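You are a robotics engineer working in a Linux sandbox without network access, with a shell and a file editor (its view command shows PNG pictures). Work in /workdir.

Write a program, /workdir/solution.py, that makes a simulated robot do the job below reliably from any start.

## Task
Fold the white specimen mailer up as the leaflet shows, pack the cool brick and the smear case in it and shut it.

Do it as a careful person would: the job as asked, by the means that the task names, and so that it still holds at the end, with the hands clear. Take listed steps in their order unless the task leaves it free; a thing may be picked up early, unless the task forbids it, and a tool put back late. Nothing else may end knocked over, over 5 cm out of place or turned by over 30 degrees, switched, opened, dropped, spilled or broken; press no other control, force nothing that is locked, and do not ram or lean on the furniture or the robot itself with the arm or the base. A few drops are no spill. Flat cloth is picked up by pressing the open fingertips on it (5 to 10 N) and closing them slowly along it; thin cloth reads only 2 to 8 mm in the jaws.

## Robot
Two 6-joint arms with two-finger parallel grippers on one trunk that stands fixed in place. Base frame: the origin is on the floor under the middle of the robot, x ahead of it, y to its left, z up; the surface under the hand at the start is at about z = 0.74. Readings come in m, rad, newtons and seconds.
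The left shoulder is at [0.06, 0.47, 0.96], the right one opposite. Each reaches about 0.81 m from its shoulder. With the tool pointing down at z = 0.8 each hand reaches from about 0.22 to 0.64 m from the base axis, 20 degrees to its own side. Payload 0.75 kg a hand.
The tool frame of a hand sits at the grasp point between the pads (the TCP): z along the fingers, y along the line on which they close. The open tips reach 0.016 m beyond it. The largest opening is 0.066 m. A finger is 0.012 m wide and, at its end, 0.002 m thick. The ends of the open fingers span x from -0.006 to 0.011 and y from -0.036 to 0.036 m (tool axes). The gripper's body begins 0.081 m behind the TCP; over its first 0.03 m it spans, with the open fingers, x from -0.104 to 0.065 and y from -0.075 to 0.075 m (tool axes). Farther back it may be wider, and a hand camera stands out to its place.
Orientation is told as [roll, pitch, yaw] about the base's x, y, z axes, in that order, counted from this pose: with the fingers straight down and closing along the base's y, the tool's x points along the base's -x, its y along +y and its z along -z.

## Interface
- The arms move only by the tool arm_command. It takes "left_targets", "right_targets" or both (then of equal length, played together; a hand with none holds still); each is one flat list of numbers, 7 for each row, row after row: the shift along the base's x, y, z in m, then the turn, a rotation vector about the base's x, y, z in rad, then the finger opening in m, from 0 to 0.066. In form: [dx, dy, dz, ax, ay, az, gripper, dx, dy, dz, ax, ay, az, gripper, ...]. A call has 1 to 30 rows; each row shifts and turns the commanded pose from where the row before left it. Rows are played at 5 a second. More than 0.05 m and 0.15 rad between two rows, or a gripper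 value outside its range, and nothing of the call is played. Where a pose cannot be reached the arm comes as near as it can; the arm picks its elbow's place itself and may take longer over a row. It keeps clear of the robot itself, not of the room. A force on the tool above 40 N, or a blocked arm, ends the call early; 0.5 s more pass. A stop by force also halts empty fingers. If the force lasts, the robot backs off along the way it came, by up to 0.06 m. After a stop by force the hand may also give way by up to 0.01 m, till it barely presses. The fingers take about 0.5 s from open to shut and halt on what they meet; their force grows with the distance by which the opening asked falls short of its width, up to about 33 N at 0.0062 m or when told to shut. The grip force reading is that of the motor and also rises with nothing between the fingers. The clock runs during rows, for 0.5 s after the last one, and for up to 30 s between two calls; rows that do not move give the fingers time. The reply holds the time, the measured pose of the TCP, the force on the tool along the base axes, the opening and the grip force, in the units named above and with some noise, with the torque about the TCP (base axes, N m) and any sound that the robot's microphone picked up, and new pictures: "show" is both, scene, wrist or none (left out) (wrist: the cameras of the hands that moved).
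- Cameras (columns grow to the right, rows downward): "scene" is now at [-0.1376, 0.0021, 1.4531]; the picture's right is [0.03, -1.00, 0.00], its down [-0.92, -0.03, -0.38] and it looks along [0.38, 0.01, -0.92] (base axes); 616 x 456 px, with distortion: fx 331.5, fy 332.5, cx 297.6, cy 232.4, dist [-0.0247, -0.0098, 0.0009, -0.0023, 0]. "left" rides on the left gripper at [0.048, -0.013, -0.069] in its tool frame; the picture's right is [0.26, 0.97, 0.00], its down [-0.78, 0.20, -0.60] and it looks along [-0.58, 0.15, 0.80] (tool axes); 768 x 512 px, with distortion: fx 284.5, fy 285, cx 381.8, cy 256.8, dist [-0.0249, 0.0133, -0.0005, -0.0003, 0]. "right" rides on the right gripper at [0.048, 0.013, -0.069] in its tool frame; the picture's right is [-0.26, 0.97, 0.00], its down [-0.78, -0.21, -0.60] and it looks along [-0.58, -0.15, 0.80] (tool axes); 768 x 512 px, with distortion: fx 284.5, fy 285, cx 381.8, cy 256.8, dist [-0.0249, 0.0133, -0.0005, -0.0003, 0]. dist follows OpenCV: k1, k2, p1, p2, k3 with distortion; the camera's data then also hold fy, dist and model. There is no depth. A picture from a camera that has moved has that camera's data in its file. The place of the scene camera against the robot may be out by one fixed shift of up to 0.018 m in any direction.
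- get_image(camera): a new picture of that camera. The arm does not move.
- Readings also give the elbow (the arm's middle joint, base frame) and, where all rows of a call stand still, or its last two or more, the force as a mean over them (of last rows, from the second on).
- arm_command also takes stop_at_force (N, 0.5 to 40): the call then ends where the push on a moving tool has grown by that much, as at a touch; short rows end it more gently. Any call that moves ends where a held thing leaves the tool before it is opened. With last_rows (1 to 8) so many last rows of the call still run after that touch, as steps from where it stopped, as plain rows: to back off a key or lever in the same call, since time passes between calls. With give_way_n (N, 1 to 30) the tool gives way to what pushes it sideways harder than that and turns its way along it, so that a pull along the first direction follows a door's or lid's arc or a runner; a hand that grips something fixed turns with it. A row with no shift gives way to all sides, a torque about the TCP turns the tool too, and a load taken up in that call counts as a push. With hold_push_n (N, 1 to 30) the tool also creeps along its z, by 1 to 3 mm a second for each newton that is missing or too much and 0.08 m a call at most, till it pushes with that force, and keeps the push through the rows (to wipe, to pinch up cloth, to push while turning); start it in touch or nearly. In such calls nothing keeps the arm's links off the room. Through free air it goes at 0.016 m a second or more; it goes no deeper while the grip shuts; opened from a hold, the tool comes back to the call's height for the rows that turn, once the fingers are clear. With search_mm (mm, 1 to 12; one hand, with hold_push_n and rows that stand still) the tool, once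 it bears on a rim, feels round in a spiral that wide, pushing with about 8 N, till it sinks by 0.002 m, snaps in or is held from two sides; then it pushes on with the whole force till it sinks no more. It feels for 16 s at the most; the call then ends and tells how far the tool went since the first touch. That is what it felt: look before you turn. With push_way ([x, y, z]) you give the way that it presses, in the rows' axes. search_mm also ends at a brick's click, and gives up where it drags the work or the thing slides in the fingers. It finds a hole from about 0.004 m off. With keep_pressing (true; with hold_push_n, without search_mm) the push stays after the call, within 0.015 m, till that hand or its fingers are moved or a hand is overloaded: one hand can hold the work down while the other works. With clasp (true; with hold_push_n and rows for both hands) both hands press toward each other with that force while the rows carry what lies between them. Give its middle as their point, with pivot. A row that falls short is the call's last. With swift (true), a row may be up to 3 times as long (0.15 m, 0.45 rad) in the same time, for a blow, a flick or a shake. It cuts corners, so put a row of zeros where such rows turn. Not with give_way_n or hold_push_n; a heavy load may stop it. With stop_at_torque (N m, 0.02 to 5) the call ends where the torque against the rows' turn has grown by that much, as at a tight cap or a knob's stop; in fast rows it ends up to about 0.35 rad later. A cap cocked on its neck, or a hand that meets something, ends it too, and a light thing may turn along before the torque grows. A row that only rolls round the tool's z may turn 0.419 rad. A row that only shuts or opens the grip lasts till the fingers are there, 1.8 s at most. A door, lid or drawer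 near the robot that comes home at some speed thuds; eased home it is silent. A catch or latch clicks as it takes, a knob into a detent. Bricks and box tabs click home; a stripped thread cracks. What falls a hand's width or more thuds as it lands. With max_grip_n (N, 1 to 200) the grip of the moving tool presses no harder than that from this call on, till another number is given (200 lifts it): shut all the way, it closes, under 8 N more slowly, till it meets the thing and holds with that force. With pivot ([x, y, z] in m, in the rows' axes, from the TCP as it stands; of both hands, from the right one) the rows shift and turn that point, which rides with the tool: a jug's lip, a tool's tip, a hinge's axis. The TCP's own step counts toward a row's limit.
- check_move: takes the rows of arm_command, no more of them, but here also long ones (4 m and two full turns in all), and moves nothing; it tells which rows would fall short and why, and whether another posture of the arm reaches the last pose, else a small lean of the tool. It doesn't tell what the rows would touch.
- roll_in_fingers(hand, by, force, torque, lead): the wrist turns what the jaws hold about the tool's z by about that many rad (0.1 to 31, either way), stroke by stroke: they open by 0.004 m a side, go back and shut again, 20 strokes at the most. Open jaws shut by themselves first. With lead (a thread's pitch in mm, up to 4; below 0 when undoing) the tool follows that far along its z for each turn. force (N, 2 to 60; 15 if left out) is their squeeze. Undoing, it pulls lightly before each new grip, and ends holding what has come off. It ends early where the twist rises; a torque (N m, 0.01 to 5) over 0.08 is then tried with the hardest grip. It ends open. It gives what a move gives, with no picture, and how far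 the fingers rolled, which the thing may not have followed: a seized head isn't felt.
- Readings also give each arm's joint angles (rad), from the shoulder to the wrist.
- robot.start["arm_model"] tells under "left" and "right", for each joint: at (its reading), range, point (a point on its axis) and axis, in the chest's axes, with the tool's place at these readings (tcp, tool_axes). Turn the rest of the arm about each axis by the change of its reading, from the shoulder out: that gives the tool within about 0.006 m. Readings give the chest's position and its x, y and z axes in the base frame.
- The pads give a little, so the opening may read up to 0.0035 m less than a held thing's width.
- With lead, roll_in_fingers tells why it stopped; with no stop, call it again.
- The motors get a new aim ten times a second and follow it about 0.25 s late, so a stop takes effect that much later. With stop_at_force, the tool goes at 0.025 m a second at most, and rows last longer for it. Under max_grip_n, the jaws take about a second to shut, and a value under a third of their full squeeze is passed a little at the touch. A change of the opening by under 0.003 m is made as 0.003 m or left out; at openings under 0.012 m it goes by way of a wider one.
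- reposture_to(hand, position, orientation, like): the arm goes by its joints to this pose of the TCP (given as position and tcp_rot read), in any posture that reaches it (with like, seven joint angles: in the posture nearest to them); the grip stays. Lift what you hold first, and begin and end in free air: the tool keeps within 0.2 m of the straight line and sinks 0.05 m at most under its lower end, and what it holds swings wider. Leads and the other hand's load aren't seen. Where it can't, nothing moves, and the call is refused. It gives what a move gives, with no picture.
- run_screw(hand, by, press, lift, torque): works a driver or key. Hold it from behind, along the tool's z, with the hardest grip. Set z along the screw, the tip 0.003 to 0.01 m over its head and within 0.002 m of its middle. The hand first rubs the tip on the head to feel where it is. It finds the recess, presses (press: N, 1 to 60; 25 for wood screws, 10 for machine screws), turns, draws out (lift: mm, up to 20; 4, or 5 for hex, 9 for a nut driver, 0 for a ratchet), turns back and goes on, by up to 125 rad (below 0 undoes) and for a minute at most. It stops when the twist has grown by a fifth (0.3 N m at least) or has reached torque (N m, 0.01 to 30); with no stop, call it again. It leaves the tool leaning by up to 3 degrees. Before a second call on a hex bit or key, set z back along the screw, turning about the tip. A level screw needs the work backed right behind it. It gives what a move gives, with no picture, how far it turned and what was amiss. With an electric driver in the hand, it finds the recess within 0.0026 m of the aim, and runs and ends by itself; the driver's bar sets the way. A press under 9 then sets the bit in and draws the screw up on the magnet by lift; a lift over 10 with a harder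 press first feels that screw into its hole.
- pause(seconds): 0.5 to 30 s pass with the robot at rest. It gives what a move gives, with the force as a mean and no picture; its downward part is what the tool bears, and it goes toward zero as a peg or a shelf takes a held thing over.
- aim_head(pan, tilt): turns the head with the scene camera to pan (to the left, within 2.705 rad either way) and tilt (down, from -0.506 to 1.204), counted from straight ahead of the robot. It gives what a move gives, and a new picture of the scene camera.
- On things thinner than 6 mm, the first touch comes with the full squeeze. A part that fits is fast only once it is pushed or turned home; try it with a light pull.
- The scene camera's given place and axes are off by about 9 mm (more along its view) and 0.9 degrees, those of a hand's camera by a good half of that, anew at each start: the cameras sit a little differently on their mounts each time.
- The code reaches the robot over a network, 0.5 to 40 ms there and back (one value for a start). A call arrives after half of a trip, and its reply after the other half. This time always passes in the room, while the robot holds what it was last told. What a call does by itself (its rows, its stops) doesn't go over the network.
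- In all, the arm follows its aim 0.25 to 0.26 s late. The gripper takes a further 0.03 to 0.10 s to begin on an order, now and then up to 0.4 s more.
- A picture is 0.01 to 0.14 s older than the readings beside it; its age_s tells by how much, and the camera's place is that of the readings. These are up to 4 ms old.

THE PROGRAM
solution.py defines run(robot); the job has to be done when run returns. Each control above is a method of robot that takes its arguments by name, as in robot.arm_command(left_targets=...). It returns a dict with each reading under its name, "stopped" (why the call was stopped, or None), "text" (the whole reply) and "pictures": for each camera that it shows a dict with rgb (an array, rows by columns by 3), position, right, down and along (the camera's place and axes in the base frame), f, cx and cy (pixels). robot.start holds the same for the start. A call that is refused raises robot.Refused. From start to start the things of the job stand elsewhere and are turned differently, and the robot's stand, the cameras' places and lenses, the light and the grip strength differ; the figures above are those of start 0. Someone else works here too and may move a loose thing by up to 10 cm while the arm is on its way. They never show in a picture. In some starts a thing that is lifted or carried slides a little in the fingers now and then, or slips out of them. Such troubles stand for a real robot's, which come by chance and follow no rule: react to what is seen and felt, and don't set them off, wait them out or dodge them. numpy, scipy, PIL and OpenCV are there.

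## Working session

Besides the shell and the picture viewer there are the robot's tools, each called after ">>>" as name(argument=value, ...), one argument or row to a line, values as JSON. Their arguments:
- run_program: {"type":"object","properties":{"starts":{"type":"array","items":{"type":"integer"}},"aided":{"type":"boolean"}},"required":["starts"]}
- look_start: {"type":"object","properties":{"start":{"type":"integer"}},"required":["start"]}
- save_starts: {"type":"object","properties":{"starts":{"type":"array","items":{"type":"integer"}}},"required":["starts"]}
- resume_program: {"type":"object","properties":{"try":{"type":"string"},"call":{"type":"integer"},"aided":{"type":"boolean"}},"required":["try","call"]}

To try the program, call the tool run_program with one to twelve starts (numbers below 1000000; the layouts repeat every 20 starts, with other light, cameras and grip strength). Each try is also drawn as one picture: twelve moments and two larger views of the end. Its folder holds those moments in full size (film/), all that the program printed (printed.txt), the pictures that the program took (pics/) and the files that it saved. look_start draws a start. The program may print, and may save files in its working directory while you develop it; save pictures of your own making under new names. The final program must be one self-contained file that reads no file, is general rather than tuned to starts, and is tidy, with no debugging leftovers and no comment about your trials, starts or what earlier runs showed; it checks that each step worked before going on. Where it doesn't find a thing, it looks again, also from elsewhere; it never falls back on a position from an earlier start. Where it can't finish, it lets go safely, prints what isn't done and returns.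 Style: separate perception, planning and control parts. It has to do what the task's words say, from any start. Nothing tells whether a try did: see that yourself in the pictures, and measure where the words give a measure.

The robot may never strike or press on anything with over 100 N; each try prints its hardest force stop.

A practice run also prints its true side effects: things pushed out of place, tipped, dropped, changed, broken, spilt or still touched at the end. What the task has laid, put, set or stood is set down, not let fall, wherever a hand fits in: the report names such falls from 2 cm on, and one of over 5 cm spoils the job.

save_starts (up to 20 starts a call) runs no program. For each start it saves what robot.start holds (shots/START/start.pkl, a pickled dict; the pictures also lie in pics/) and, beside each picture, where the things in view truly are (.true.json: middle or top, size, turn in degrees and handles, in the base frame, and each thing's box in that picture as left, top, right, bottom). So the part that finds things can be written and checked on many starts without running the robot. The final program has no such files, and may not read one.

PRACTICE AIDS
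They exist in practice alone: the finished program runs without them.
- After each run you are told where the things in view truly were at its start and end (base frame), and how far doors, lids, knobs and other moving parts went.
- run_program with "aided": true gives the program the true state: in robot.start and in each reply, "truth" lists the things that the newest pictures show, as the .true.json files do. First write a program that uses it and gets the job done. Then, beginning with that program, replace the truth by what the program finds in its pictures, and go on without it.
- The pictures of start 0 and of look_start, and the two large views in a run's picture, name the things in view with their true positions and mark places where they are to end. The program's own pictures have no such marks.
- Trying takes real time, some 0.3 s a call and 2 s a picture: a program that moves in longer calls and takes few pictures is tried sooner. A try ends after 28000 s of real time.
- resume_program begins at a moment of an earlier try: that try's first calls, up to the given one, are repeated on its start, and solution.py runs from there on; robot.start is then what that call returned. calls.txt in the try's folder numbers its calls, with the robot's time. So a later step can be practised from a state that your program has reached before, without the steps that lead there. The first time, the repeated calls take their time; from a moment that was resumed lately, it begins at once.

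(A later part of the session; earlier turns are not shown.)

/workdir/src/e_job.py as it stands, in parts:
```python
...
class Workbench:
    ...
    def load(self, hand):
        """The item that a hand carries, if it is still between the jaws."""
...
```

```bash
cd /workdir; tail -35 runs/082_start4/calls.txt | cut -c1-100 | tr '\n' ';'; cat dev/log.py; python3 dev/log.py 082_start4 598 616; ls runs/082_start4/pics | tail -30 | grep png | tr '\n' ' '
```

```text
594 1486.5 s get_image;595 1486.6 s get_image;596 1486.6 s get_image;597 1491.9 s arm_command;598 1491.9 s get_image;599 1493.3 s arm_command;600 1495.1 s arm_command;601 1499.0 s arm_command;602 1501.4 s arm_command;603 1508.0 s arm_command;604 1509.1 s arm_command;605 1515.2 s arm_command;606 1516.2 s arm_command;607 1517.1 s arm_command;608 1521.2 s arm_command;609 1524.3 s arm_command;610 1525.3 s arm_command;611 1526.2 s arm_command;612 1527.8 s arm_command;613 1529.3 s arm_command;614 1533.8 s pause;615 1535.4 s arm_command;616 1538.3 s arm_command;617 1541.5 s arm_command;618 1541.5 s get_image;619 1541.6 s get_image;620 1541.6 s get_image;621 1559.6 s get_image;622 1559.6 s get_image;623 1559.7 s get_image;624 1581.1 s get_image;625 1581.2 s get_image;626 1581.2 s get_image;627 1604.2 s arm_command;628 1606.8 s arm_command;"""python3 dev/log.py RUN a b [a b ...]: tips in the believed box frame, errors, forces, widths"""
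import os,sys; RUN='/workdir/runs/'+sys.argv[1].replace('runs/',''); os.chdir('/tmp')
exec(open('/workdir/dev/lib.py').read())
L=pickle.load(open(RUN+'/log.pkl','rb')); S=pickle.load(open(RUN+'/states.pkl','rb')); R=np.array(sys.argv[2:],int).reshape(-1,2)
f=lambda v,n=0:','.join(f'{x:.{n}f}' for x in v)
for e in L:
    if any(a<=e['n']<=b for a,b in R):
        d=_rich(S[min(k for k in S if k>=e['n'])]); B=d['notes']['B']; cal=d['cal']; out=[]
        for h in HANDS:
            T=forward(h,e[h]['q']+cal[h][:6]); G=forward(h,d['arms'][h]['goal']+cal[h][:6]); t=B.inverse()@T@TIP*1000; err=t-B.inverse()@G@TIP*1000
            out.append(f"{h[0].upper() if h in e['moved'] else h[0]} {f(t)}"+(f" e{f(err,1)}" if abs(err).max()>0.5 else '')+f" F{f(e[h]['F'])}"+(f" w{e[h]['w']*1000:.1f}" if 'w' in e[h] and h in e['moved'] else '')+' |')
        print(e['n'],*out,'' if e['ok'] is True or e['ok'] is None else 'STOP')
599 l -62,136,174 F3,-3,-0 | R -14,-93,70 F-3,-0,2 w0.0 | 
600 l -62,136,174 F4,-2,0 | R -14,-92,62 e0.7,-0.1,-0.8 F2,1,20 w0.0 | 
601 L 97,40,180 F-5,3,0 w66.0 | r -14,-92,61 e0.7,-0.1,-1.7 F2,1,17 | 
602 L 106,1,123 F-5,6,2 w66.0 | r -14,-92,61 e0.7,-0.2,-1.7 F2,1,17 | 
603 L -48,-1,127 e5.2,-1.3,7.4 F-1,4,1 w66.0 | r -14,-92,61 e0.6,-0.3,-1.7 F1,1,19 | 
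604 L -57,-1,117 e-3.8,-1.2,-3.4 F-2,5,1 w66.0 | r -14,-92,61 e0.6,-0.4,-1.7 F2,1,18 | 
605 L -34,-6,97 e-5.6,-0.5,-7.2 F-3,0,4 w35.7 | r -14,-92,61 e0.7,-0.5,-1.8 F2,-0,18 | 
606 L -34,-6,97 e-5.4,-0.3,-7.2 F-3,-1,4 w35.7 | r -14,-92,61 e0.7,-0.5,-1.8 F1,-1,17 | 
607 L -31,-3,98 e-2.6,2.3,-6.8 F-2,-1,3 w35.7 | r -14,-92,61 e0.7,-0.5,-1.8 F1,0,21 | 
608 L -46,-6,75 e-1.8,-0.5,-2.3 F1,0,0 w25.3 | r -14,-93,61 e0.6,-0.6,-1.7 F2,0,19 | 
609 L -72,-1,68 e-2.7,-0.9,-3.0 F-1,4,2 w60.5 | r -14,-93,61 e0.6,-0.6,-1.7 F2,-1,20 | 
610 L -72,-1,68 e-2.8,-0.6,-2.9 F-3,4,1 w60.5 | r -14,-93,61 e0.6,-0.6,-1.7 F1,-1,18 | 
611 L -70,-0,68 e-1.6,-0.0,-3.0 F-2,3,1 w60.5 | r -14,-93,61 e0.6,-0.6,-1.7 F0,0,19 | 
612 l -70,0,69 e-0.7,0.2,-2.9 F-2,3,4 | R -16,-93,80 F5,3,-6 w0.0 | 
613 L -70,-1,62 e0.3,-1.2,3.5 F0,-0,18 w60.7 | r -17,-95,78 e-0.5,-1.7,-1.9 F2,3,-11 | 
615 L -73,-1,84 F1,-1,-2 w60.5 | r -17,-94,79 e-0.7,-1.1,-0.3 F3,1,-4 | 
616 L -68,139,173 F2,-2,-1 w66.0 | r -17,-94,79 e-0.8,-1.1,-0.3 F3,1,-4 | 
610_right.png 612_scene.png 636_scene.png 637_left.png 638_right.png 640_scene.png 660_scene.png 661_left.png 662_right.png 663_scene.png 664_left.png 665_right.png 666_scene.png 667_left.png 668_right.png 
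```

View /workdir/runs/082_start4/film.png

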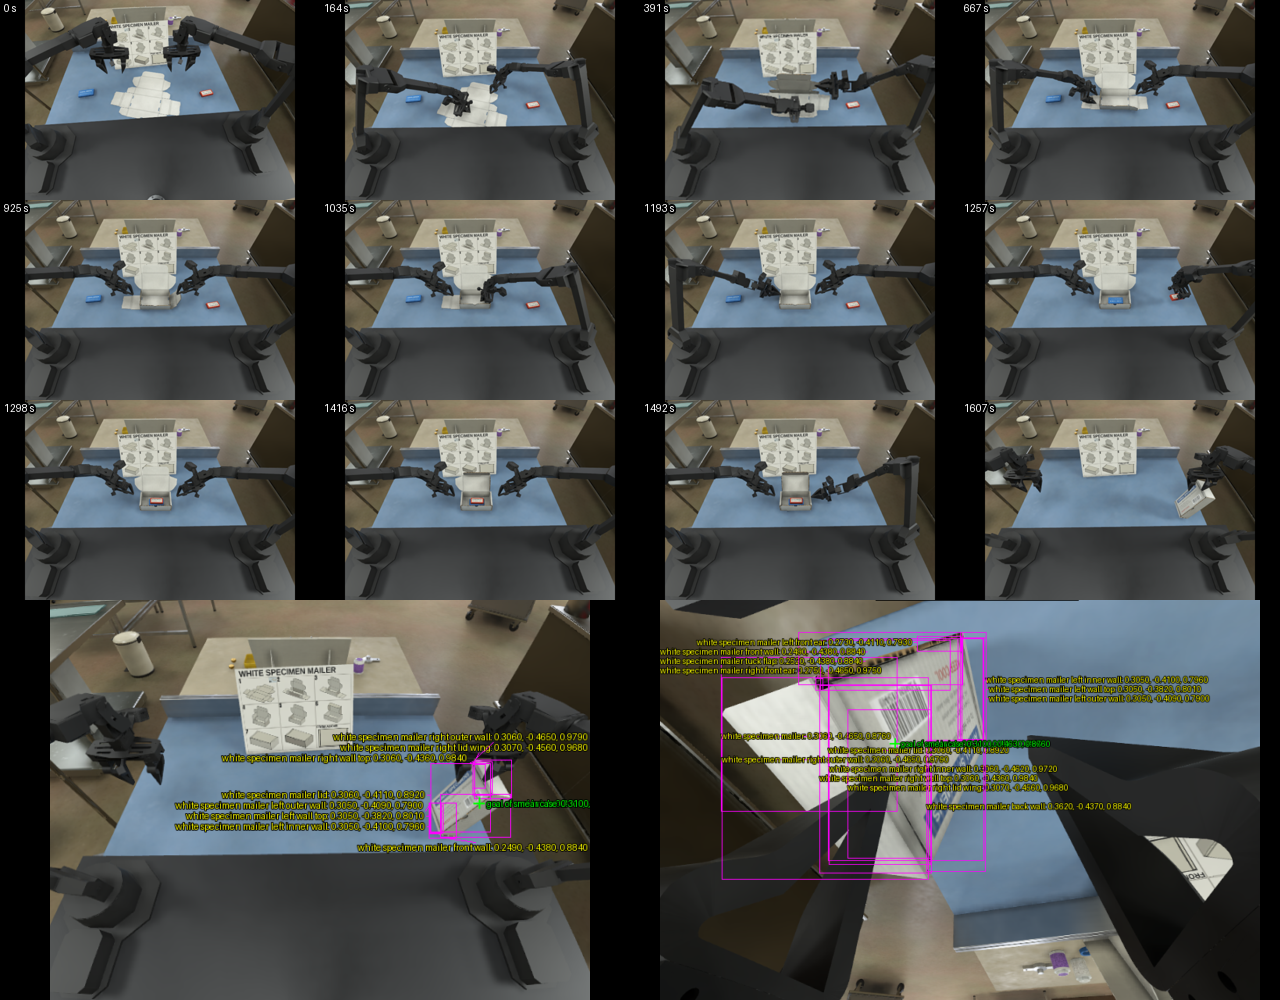

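```bash
cd /workdir && python3 dev/log.py 082_start10 281 293; echo; python3 dev/log.py 082_start0 236 247; echo; python3 dev/log.py 082_start8 52 63;  python3 dev/log.py 082_start15 65 70; python3 - <<'E'
import pickle,numpy as np
np.set_printoptions(precision=2,suppress=True)
for r,a,b in(('082_start10',281,288),('082_start0',236,243),('082_start7',258,265),('082_start4',217,224)):
    print(r,*[f"{e['n']}{e['left']['T']}" for e in pickle.load(open(f'/workdir/runs/{r}/log.pkl','rb')) if a<=e['n']<=b])
E
ls runs/082_start8/pics | tail -8
```

```text
282 L 2,175,13 F-2,1,2 w66.0 | r -53,-144,175 F3,3,-1 | 
283 L 2,176,7 e1.6,1.0,1.3 F1,-2,22 w65.7 | r -53,-144,175 F3,4,-1 | 
284 L -0,177,7 e-0.3,2.1,0.2 F5,-3,7 w66.0 | r -53,-144,175 F3,3,-1 | 
285 l -0,177,7 e-0.4,2.1,0.2 F6,-3,6 | R -85,46,57 F-2,-5,1 w55.8 | 
286 l -0,177,7 e-0.4,2.1,0.2 F6,-4,6 | R -77,45,30 F-1,-5,2 w55.8 | 
287 l 0,180,7 e0.0,4.8,0.1 F5,-1,7 | R -1,31,27 e8.5,-14.6,-14.8 F-1,0,1 w34.5 | 
288 l 0,180,7 e0.0,4.9,0.1 F3,-1,7 | R -2,32,15 e1.5,-13.8,-19.3 F-4,-4,1 w34.5 | 
290 l 0,180,7 e0.0,4.9,0.1 F4,-2,7 | R -3,35,19 e1.2,-10.7,-15.6 F-1,0,-4 w34.5 | 
292 l -0,180,7 e-0.0,4.9,0.1 F4,-1,8 | R -54,46,51 e-1.1,0.4,-0.2 F3,7,-2 w34.5 | 
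293 l -0,180,7 e-0.1,4.9,0.1 F4,-0,8 | R -55,47,92 F1,2,-4 w34.5 | 

237 L 2,175,12 F-2,2,1 w65.8 | r -54,-141,173 F4,3,-1 | 
238 L -0,177,5 e-0.1,2.0,-0.4 F1,0,20 w66.0 | r -54,-141,173 F3,2,-0 | 
239 l -0,177,5 e-0.1,2.0,-0.5 F0,1,21 | R -84,47,59 F-1,-3,1 w55.9 | 
240 l -0,177,5 e-0.1,2.0,-0.5 F0,-0,21 | R -79,44,32 F-3,-5,2 w55.9 | 
241 l 1,177,5 e0.7,2.1,-0.5 F-0,-1,19 | R -6,43,41 e3.9,-2.5,-0.7 F-3,2,11 w33.8 | 
242 l 1,178,5 e1.0,2.5,-0.8 F0,-0,18 | R -2,44,37 e1.6,-1.7,2.9 F-11,-14,24 w33.4 | 
244 l 1,178,5 e0.8,2.6,-0.7 F-2,1,24 | R -1,44,35 e2.9,-1.7,1.0 F-2,-0,5 w34.0 | 
246 l 1,177,5 e0.8,2.5,-0.6 F-2,1,24 | R -53,46,50 e0.5,0.6,-1.0 F3,7,-2 w33.9 | 
247 l 1,177,5 e0.8,2.5,-0.6 F-2,2,25 | R -53,46,90 F-0,2,-3 w33.9 | 

53 L 64,374,48 F1,0,2 w0.0 | r -77,-367,242 F3,1,-0 | 
54 L 63,375,23 F-1,1,2 w0.0 | r -77,-367,242 F4,-0,1 | 
55 L 64,375,16 e0.2,1.1,-1.2 F2,-1,2 w0.0 | r -77,-367,242 F3,1,1 | 
56 L 63,375,15 e-0.2,1.3,-1.1 F1,-1,2 w0.0 | r -77,-367,242 F3,1,1 | 
57 L 63,376,14 e-0.4,1.7,-1.1 F1,-0,2 w0.0 | r -77,-367,242 F3,1,1 | 
58 L 63,375,14 e-0.3,1.4,-0.3 F1,-0,2 w0.0 | r -77,-367,242 F3,1,1 | 
59 L 125,377,13 e1.8,2.3,-1.3 F-4,0,1 w0.0 | r -77,-367,242 F2,2,1 | 
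60 L 124,378,38 F-0,-1,-3 w0.0 | r -77,-367,242 F2,1,1 | 
61 L 115,356,78 e-4.6,5.8,-8.7 F-1,0,-4 w65.7 | r -77,-367,242 F2,1,1 | 
62 L 120,350,86 F0,0,-4 w65.7 | r -77,-367,242 F3,0,2 | 
65 l -185,432,86 F0,-0,-2 | R 147,-231,86 F-3,-2,2 w65.9 | 
67 l -185,432,86 F-0,0,-3 | R 169,-240,32 F1,0,2 w65.9 | 
68 l -185,432,86 F1,1,-4 | R 171,-240,5 F-2,-1,2 w65.9 | 
69 l -185,432,86 F0,-0,-3 | R 173,-238,5 F-1,-1,1 w0.0 | 
70 l -185,432,86 F1,-0,-3 | R 157,-233,79 F1,0,-3 w0.0 | 
082_start10 282[ 0.01  0.08 -0.09] 283[-0.23 -0.29  0.24] 284[-0.16 -0.1   0.07] 285[-0.14 -0.09  0.01] 286[-0.13 -0.11  0.05] 287[-0.05 -0.15  0.09] 288[-0.09 -0.21  0.08]
082_start0 237[ 0.    0.07 -0.09] 238[-0.1   0.42 -0.16] 239[-0.14  0.42 -0.11] 240[-0.09  0.43 -0.12] 241[-0.13 -0.05  0.23] 242[-0.08 -0.05  0.18]
082_start7 259[ 0.02 -0.12  0.14] 260[-0.19  0.01  0.05] 261[-0.16  0.01  0.03] 262[-0.14  0.04  0.06] 263[-0.18 -0.07  0.17] 264[-0.16 -0.01  0.17]
082_start4 218[ 0.    0.09 -0.07] 219[-0.12  0.56 -0.12] 220[-0.12  0.56 -0.13] 221[-0.11  0.61 -0.13] 222[-0.15  0.14  0.21] 223[-0.13  0.2   0.25]
061_scene.json
061_scene.png
062_scene.json
062_scene.png
063_scene.json
063_scene.png
077_left.json
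077_left.png
```

View /workdir/runs/082_start8/film.png

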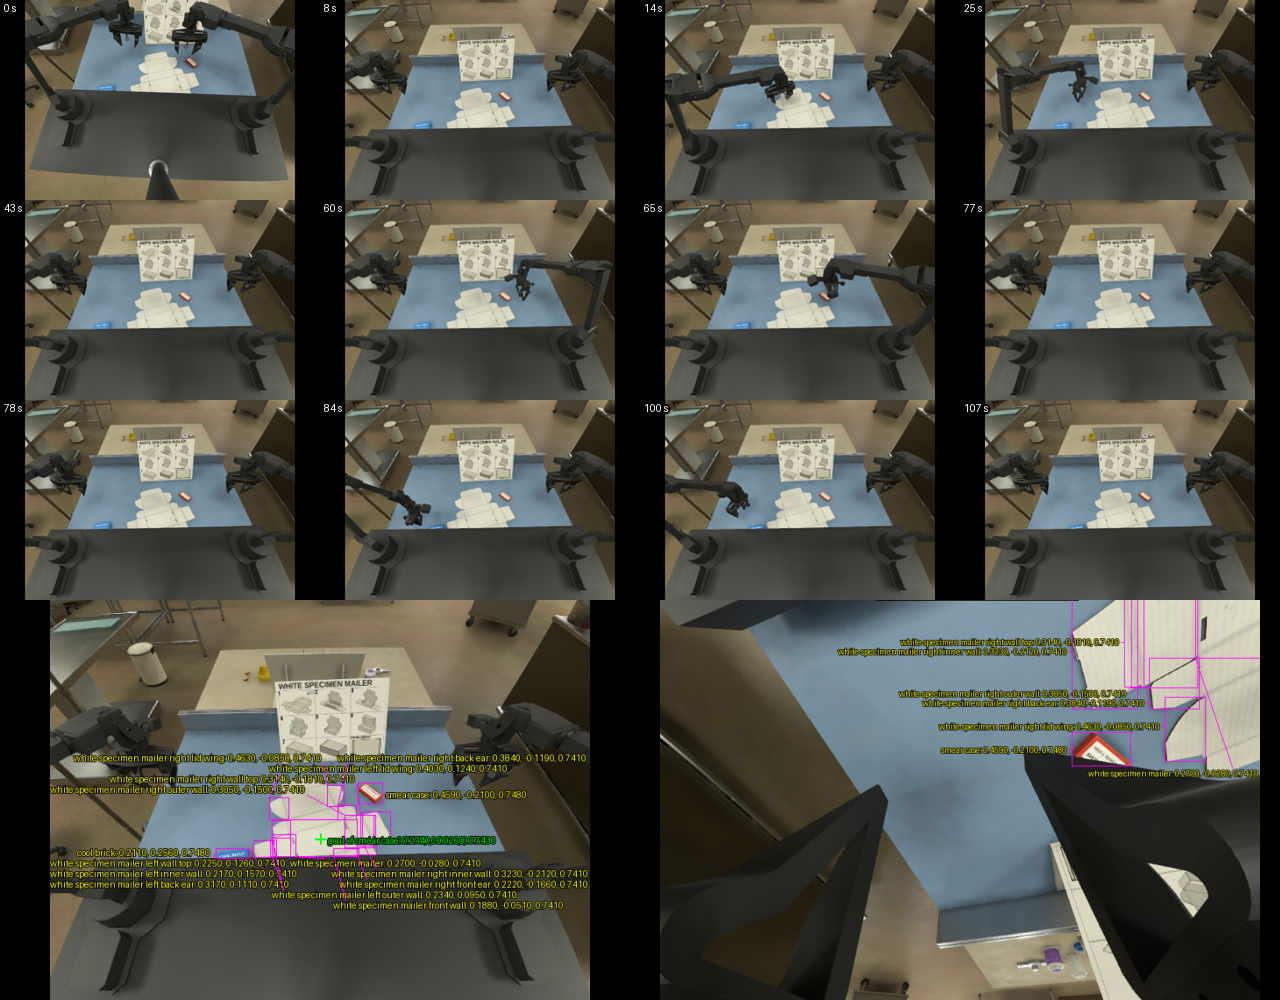

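```bash
cd /workdir && wc -l src/*.py dev/*.py && cat solution.py && cat dev/lib.py
```

```text
   359 src/a_geometry.py
   259 src/b_perception.py
   285 src/b_track.py
   232 src/c_control.py
   231 src/d_plan.py
   314 src/e_job.py
   538 src/f_fold.py
   111 src/g_job.py
    20 dev/base0.py
    10 dev/build.py
    14 dev/cam0.py
    66 dev/clear.py
    91 dev/dry.py
     5 dev/ed.py
    67 dev/fit0.py
    16 dev/it.py
    16 dev/kin0.py
    33 dev/kin1.py
   185 dev/lib.py
    12 dev/log.py
    14 dev/rec.py
    12 dev/sheet.py
    11 dev/vt.py
  2901 total
exec(open('/workdir/dev/lib.py').read())
def run(robot):
    dispatch(robot,{})
import glob,pickle,json
for _f in sorted(glob.glob('/workdir/src/[a-y]_*.py')): exec(compile(open(_f).read(),_f,'exec'))
np.set_printoptions(precision=2,suppress=True,linewidth=200)
def mkview(cam,r,pic=None):
    pic=pic or r['pictures'][cam]
    if cam=='scene': return View(cam,pic)
    tool=Pose(r[cam+'_position'],Rotation.from_euler('xyz',r[cam+'_tcp_rot']).as_matrix()@FINGERS_DOWN)
    qm=np.array(r[cam+'_joint angles'])[[0,1,3,4,5,6]]; q=inverse(cam,tool,qm)
    if q is None or abs(q-qm).max()>0.01: q=qm
    return View(cam,pic,q,tool)
NAMES={'front wall':'front','back wall':'back','tuck flap':'tuck','lid':'lid'}
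for _s in HANDS:
    for a,b in (('front ear','front ear'),('back ear','back ear'),('lid wing','wing'),('outer wall','outer'),('wall top','top'),('inner wall','inner')): NAMES[f'{_s} {a}']=f'{_s} {b}'
def truth(reply):
    ang={};other={}
    for t in reply.get('truth',[]):
        n=t['name'].replace('white specimen mailer','').strip()
        if 'now' in t: ang[NAMES[n]]=t['now']
        else: other[n or 'box']=t
    return ang,other
def short(n): return ''.join(w[0] for w in n.split()).upper() if ' ' in n else n
LAST={}
def tell(rig,tag=''):
    ang,o=truth(rig.reply); b=o.get('box',{})
    extra=[l for l in rig.reply['text'].split('\n') if not l.startswith(('time_s','left_','right_','chest','head')) and 'joints allow' not in l]
    print(f"#{rig.robot.n} {tag}",' '.join(f'{short(k)}={v:.1f}' for k,v in sorted(ang.items()) if abs(v-LAST.get(k,0))>0.7),f'n{len(ang)}',[round(x*1000) for x in b.get('centre',[])],b.get('yaw'),b.get('tilt') or ''); LAST.update({k:v for k,v in ang.items() if abs(v-LAST.get(k,0))>0.7})
class Counter:
    def __init__(s,r,n=0): s._r=r; s.n=n; s.start=r.start; s.Refused=r.Refused
    def __getattr__(s,k):
        f=getattr(s._r,k)
        def g(**kw):
            s.n+=1; r=s.last=f(**kw)
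            ex=[l for l in r.get('text','').split('\n') if l.strip() and not l.startswith(('time_s','left_','right_','chest','head')) and 'joints allow' not in l and 'picture' not in l and l!='taken' and 'stops so far' not in l]
            if ex: print(f' <{s.n}',*[re.sub(r'stopped in row (\d+) \((.).*held thing left.*',r'\2slip',l.replace('; the commanded pose is now the measured one','').replace('heard: ',''))[:150] for l in ex],end='>')
            return r
        return g
def save(rig,name,**kw):
    r=rig.robot; rig.robot=None; rep=rig.reply; rig.reply=None
    d=dict(arms={h:dict(vars(a),aim=(a.aim.p,a.aim.R),reading=None) for h,a in rig.arms.items()},cal=rig.calibration.values,n=r.n,kw={k:(('Pose',v.p,v.R) if isinstance(v,Pose) else v) for k,v in kw.items()})
    pickle.dump(d,open(name+'.pkl','wb')); rig.robot=r; rig.reply=rep; print('saved',name,'at call',r.n)
def load(robot,path):
    d=pickle.load(open(path,'rb')); rig=Rig(Counter(robot,d['n'])); rig.calibration.values=d['cal']
    for h,a in rig.arms.items():
        v=d['arms'][h]; a.aim=Pose(*v['aim']); a.grip=v['grip']; a.sense=v['sense']
    return rig,{k:(Pose(*v[1:]) if isinstance(v,tuple) and v[0]=='Pose' else v) for k,v in d['kw'].items()}
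def tip(rig,h,box,c=TIP): return (box.inverse()@rig.tool(h)@c)*1000
def M(*a): return np.array(a,float)*MM
def snap(rig,name,cams=('scene',)):
    ims=[]
    for c in cams:
        v=rig.look(c); im=v.raw[...,::-1]
        if c=='scene': im=cv2.resize(im[60:330,130:490],None,fx=512/270,fy=512/270,interpolation=cv2.INTER_CUBIC)
        else: im=im[::-1,::-1]
        ims.append(im)
    cv2.imwrite(f'v_{rig.robot.n:03d}_{name}.jpg',np.hstack(ims))
import copy
SNAP={}; NOTES={}
def _plain(v):
    if isinstance(v,Pose): return ('Pose',v.p.copy(),v.R.copy())
    if isinstance(v,dict): return {k:_plain(x) for k,x in v.items()}
    return copy.deepcopy(v)
def _rich(v):
    if isinstance(v,tuple) and len(v)==3 and isinstance(v[0],str) and v[0]=='Pose': return Pose(*v[1:])
    if isinstance(v,dict): return {k:_rich(x) for k,x in v.items()}
    return v
def _snap(rig):
    if not hasattr(rig.robot,'n'): return
    SNAP[rig.robot.n]=_plain(dict(arms={h:dict(aim=a.aim,grip=a.grip,sense=a.sense,goal=a.goal,turning_point=a.turning_point,push=a.push) for h,a in rig.arms.items()},cal=rig.calibration.values,notes={k:(v() if callable(v) else v) for k,v in NOTES.items()}))
def _wrap(name):
    f=getattr(Rig,name)
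    def g(self,*a,**k):
        _snap(self)
        try: return f(self,*a,**k)
        finally: _snap(self)
    setattr(Rig,name,g)
for _n in ('play','grip','look'): _wrap(_n)
import atexit; atexit.register(lambda: SNAP and pickle.dump(SNAP,open('states.pkl','wb')))
def resume(robot,run,call):
    S=pickle.load(open(f'/workdir/runs/{run}/states.pkl','rb')); SNAP.update({k:v for k,v in S.items() if k<=call})
    d=_rich(S[max(k for k in S if k<=call)]); rig=Rig(Counter(robot,call)); rig.calibration.values=d['cal']
    for h,a in rig.arms.items(): vars(a).update(d['arms'][h])
    NOTES.update(d['notes']); return rig
def true_box(rig):
    """Box pose from truth (yaw from panel centres where there are some)."""
    ang,o=truth(rig.reply); b=o['box']; c=np.array(b['centre']); yaw=np.radians(b['yaw']+90)
    return table_pose(c[0],c[1],yaw)
def ang(rig): return truth(rig.reply)[0]
def D(**k): return {n.replace('_',' '):v for n,v in k.items()}
def press(rig,h,pose,force,grip=None):
    g=None if grip is None else {h:grip}
    rig.follow({h:[pose.shifted((0,0,0.02))]},g,step=0.02,free=True)
    rig.follow({h:[pose.shifted((0,0,0.005))]},step=0.004,free=True)
    rig.follow({h:[pose]},step=0.002,pushes={h:(0,0,-1)})
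    at=Pose((*pose.p[:2],rig.tool(h).p[2]),pose.R)
    rig.follow({h:[pose]*2},pushes={h:[(0,0,-force/2),(0,0,-force)]})
    return at
def tipdown(pt,R,w=0): 
    c=lowest_corner(R,w); P=placed(pt,R,TIP); return P.shifted((0,0,pt[2]-(P@c)[2]))
def look_truth(rig): rig.look('scene')
LOG=[]
_send=Rig.send
def _logged(self,rows,options):
    ok=_send(self,rows,options)
    r=self.reply
    LOG.append(dict(n=getattr(self.robot,'n',0),moved=list(rows),opt=options,ok=ok,t=r['time_s'],**{h:dict(aim=(a.aim.p,a.aim.R),q=a.joints.copy(),F=np.array(r.get(h+'_mean force',r[h+'_contact_force'])),T=np.array(r[h+'_torque']),sense=a.sense.copy(),w=a.width) for h,a in self.arms.items()}))
    return ok
Rig.send=_logged
atexit.register(lambda: LOG and pickle.dump(LOG,open('log.pkl','wb')))
def TB(reply):
    """true box pose, refined from panel pivots"""
    a,o=truth(reply); b=o['box']; yaw=np.radians(b['yaw']+90); src=[(0,0)]; dst=[b['centre'][:2]]
    for t in reply['truth']:
        n=NAMES.get(t['name'].replace('white specimen mailer','').strip())
        if n and PANELS[n].parent=='base': src.append(PANELS[n].pivot[:2]); dst.append(t['pivot'][:2])
    src=np.array(src,float); dst=np.array(dst)
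    f=lambda x: np.r_[((src@rot_z(x[2])[:2,:2].T+x[:2]-dst)/0.0003).ravel(),(x[2]-yaw)/0.005]
    x=least_squares(f,[*b['centre'][:2],yaw]).x
    return table_pose(*x)
exec(open('/workdir/dev/clear.py').read())

class Dev(Job):
    """the job, with records and comparison against the truth"""
    talk=False; snaps=False; cams=('scene',); watch='right'
    def __init__(s,rig):
        super().__init__(rig)
        if NOTES.get('B') is not None: s.mailer=Mailer(NOTES.get('B'),NOTES.get('A')); s.last_seen=dict(s.angles)
        NOTES['B']=lambda:s.mailer and s.mailer.pose; NOTES['A']=lambda:s.mailer and s.mailer.angles
        for it in s.items:
            it.pose=NOTES.get(it.name); NOTES[it.name]=lambda it=it:it.pose
        s.seen={}; look=rig.look
        def looking(c):
            v=look(c); s.seen[c]=rig.robot.last; return v
        rig.look=looking
    B=property(lambda s:s.mailer.pose)
    def record(s,kind,prior,**extra):
        rig=s.rig; pics={}; A={}; O={}; B=None
        for c,r in s.seen.items():
            p=dict(r['pictures'][c]); a,o=truth(r); A.update(a); O.update(o)
            p['rgb']=cv2.imencode('.jpg',np.asarray(p['rgb'])[...,::-1],[cv2.IMWRITE_JPEG_QUALITY,97,cv2.IMWRITE_JPEG_SAMPLING_FACTOR,cv2.IMWRITE_JPEG_SAMPLING_FACTOR_444])[1]; pics[c]=p
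            if c=='scene' and 'box' in o: B=TB(r)
        _snap(rig)
        pickle.dump(_plain(dict(pics=pics,A=A,O=O,B=B,prior=prior and dict(pose=prior.pose,angles=prior.angles),cal=rig.calibration.values,arms={h:dict(joints=a.joints,reading=a.reading,width=a.width) for h,a in rig.arms.items()},**extra)),open(f'{kind}_{rig.robot.n:03d}.pkl','wb'))
        return B,A,O
    def measure(s,*creases):
        s.seen={}; prior=s.mailer; before=s.last_seen
        try: super().measure(*creases)
        finally: B,A,O=s.record('m',prior,creases=creases,before=before)
        print(f' #{s.rig.robot.n}',*(s.B.p[:2]*1000).round().astype(int),f'{np.degrees(yaw_of(s.B)):.0f}°',*[f'{short(c)}={s.angles[c]:.0f}'+(f'(true {A[c]:.0f})' if abs(A.get(c,s.angles[c])-s.angles[c])>3.5 and 'inner' not in c else '') for c in sorted(creases,key=CREASES.index)],*([f'c{s.certainty:.2f}'] if s.certainty<0.85 else []),end=';')
    def look_at(s,item,camera):
        s.seen={}; guess=item.pose
        try: super().look_at(item,camera)
        finally: s.record('i',s.mailer,item=item.name,guess=guess)
        g=item.pose.gap(guess); print(f' #{s.rig.robot.n} {g[0]*1000:.0f}mm {np.degrees(g[1]):.0f}°',end=';')
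    def achieve(s,aim,attempt,*a,**k):
        def told(number):
            _snap(s.rig); print(f"\n@{s.rig.robot.n} {aim.replace('the ','')}{' AGAIN' if number else ''}:",end=''); attempt(number)
        return super().achieve(aim,told,*a,**k)
    def st(s,t,h=None,c=TIP): tell(s.rig,f"{t} "+(f"{tip(s.rig,h,s.B,c).round(1)} F{s.rig.arms[h].force.round(0)} w{s.rig.arms[h].width*1000:.1f}" if h else ''))
    def note(s,*a):
        if a[0]=='strains': print(f' {len(a[1])} strains max {a[1].max()}',end=''); return
        if a[0]=='landed': print(' z',*a[1].values(),end=','); return
        if not s.talk: return
        if s.snaps: snap(s.rig,str(a[0]).replace(' ','')[:12],s.cams)
        else:
            for c in s.cams: s.rig.look(c)
        print(); s.st(' '.join(map(str,a)),s.watch)
def whole(d,*steps):
    try:
        for step in steps or (d.work,): step()
        print('\nDONE')
    except Unfinished as e: print('\nUNFINISHED',e)
    d.clear_hands()
def dispatch(robot,table):
    """picks the (run, call) whose time matches the resumed moment"""
    def when(run,call):
        for l in open(f'/workdir/runs/{run}/calls.txt'):
            w=l.split()
            if w and w[0]==str(call): return float(w[1])
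        return 1e9
    t=robot.start['time_s']
    if t<1: return whole(Dev(Rig(Counter(robot))))
    key=min(table,key=lambda k:abs(when(*k)-t)); print('resumed',key)
    table[key](Dev(resume(robot,*key)))
def loud(d,watch,*cams):
    d.talk=True; d.snaps=True; d.watch=watch; d.cams=cams or ('scene',)
```

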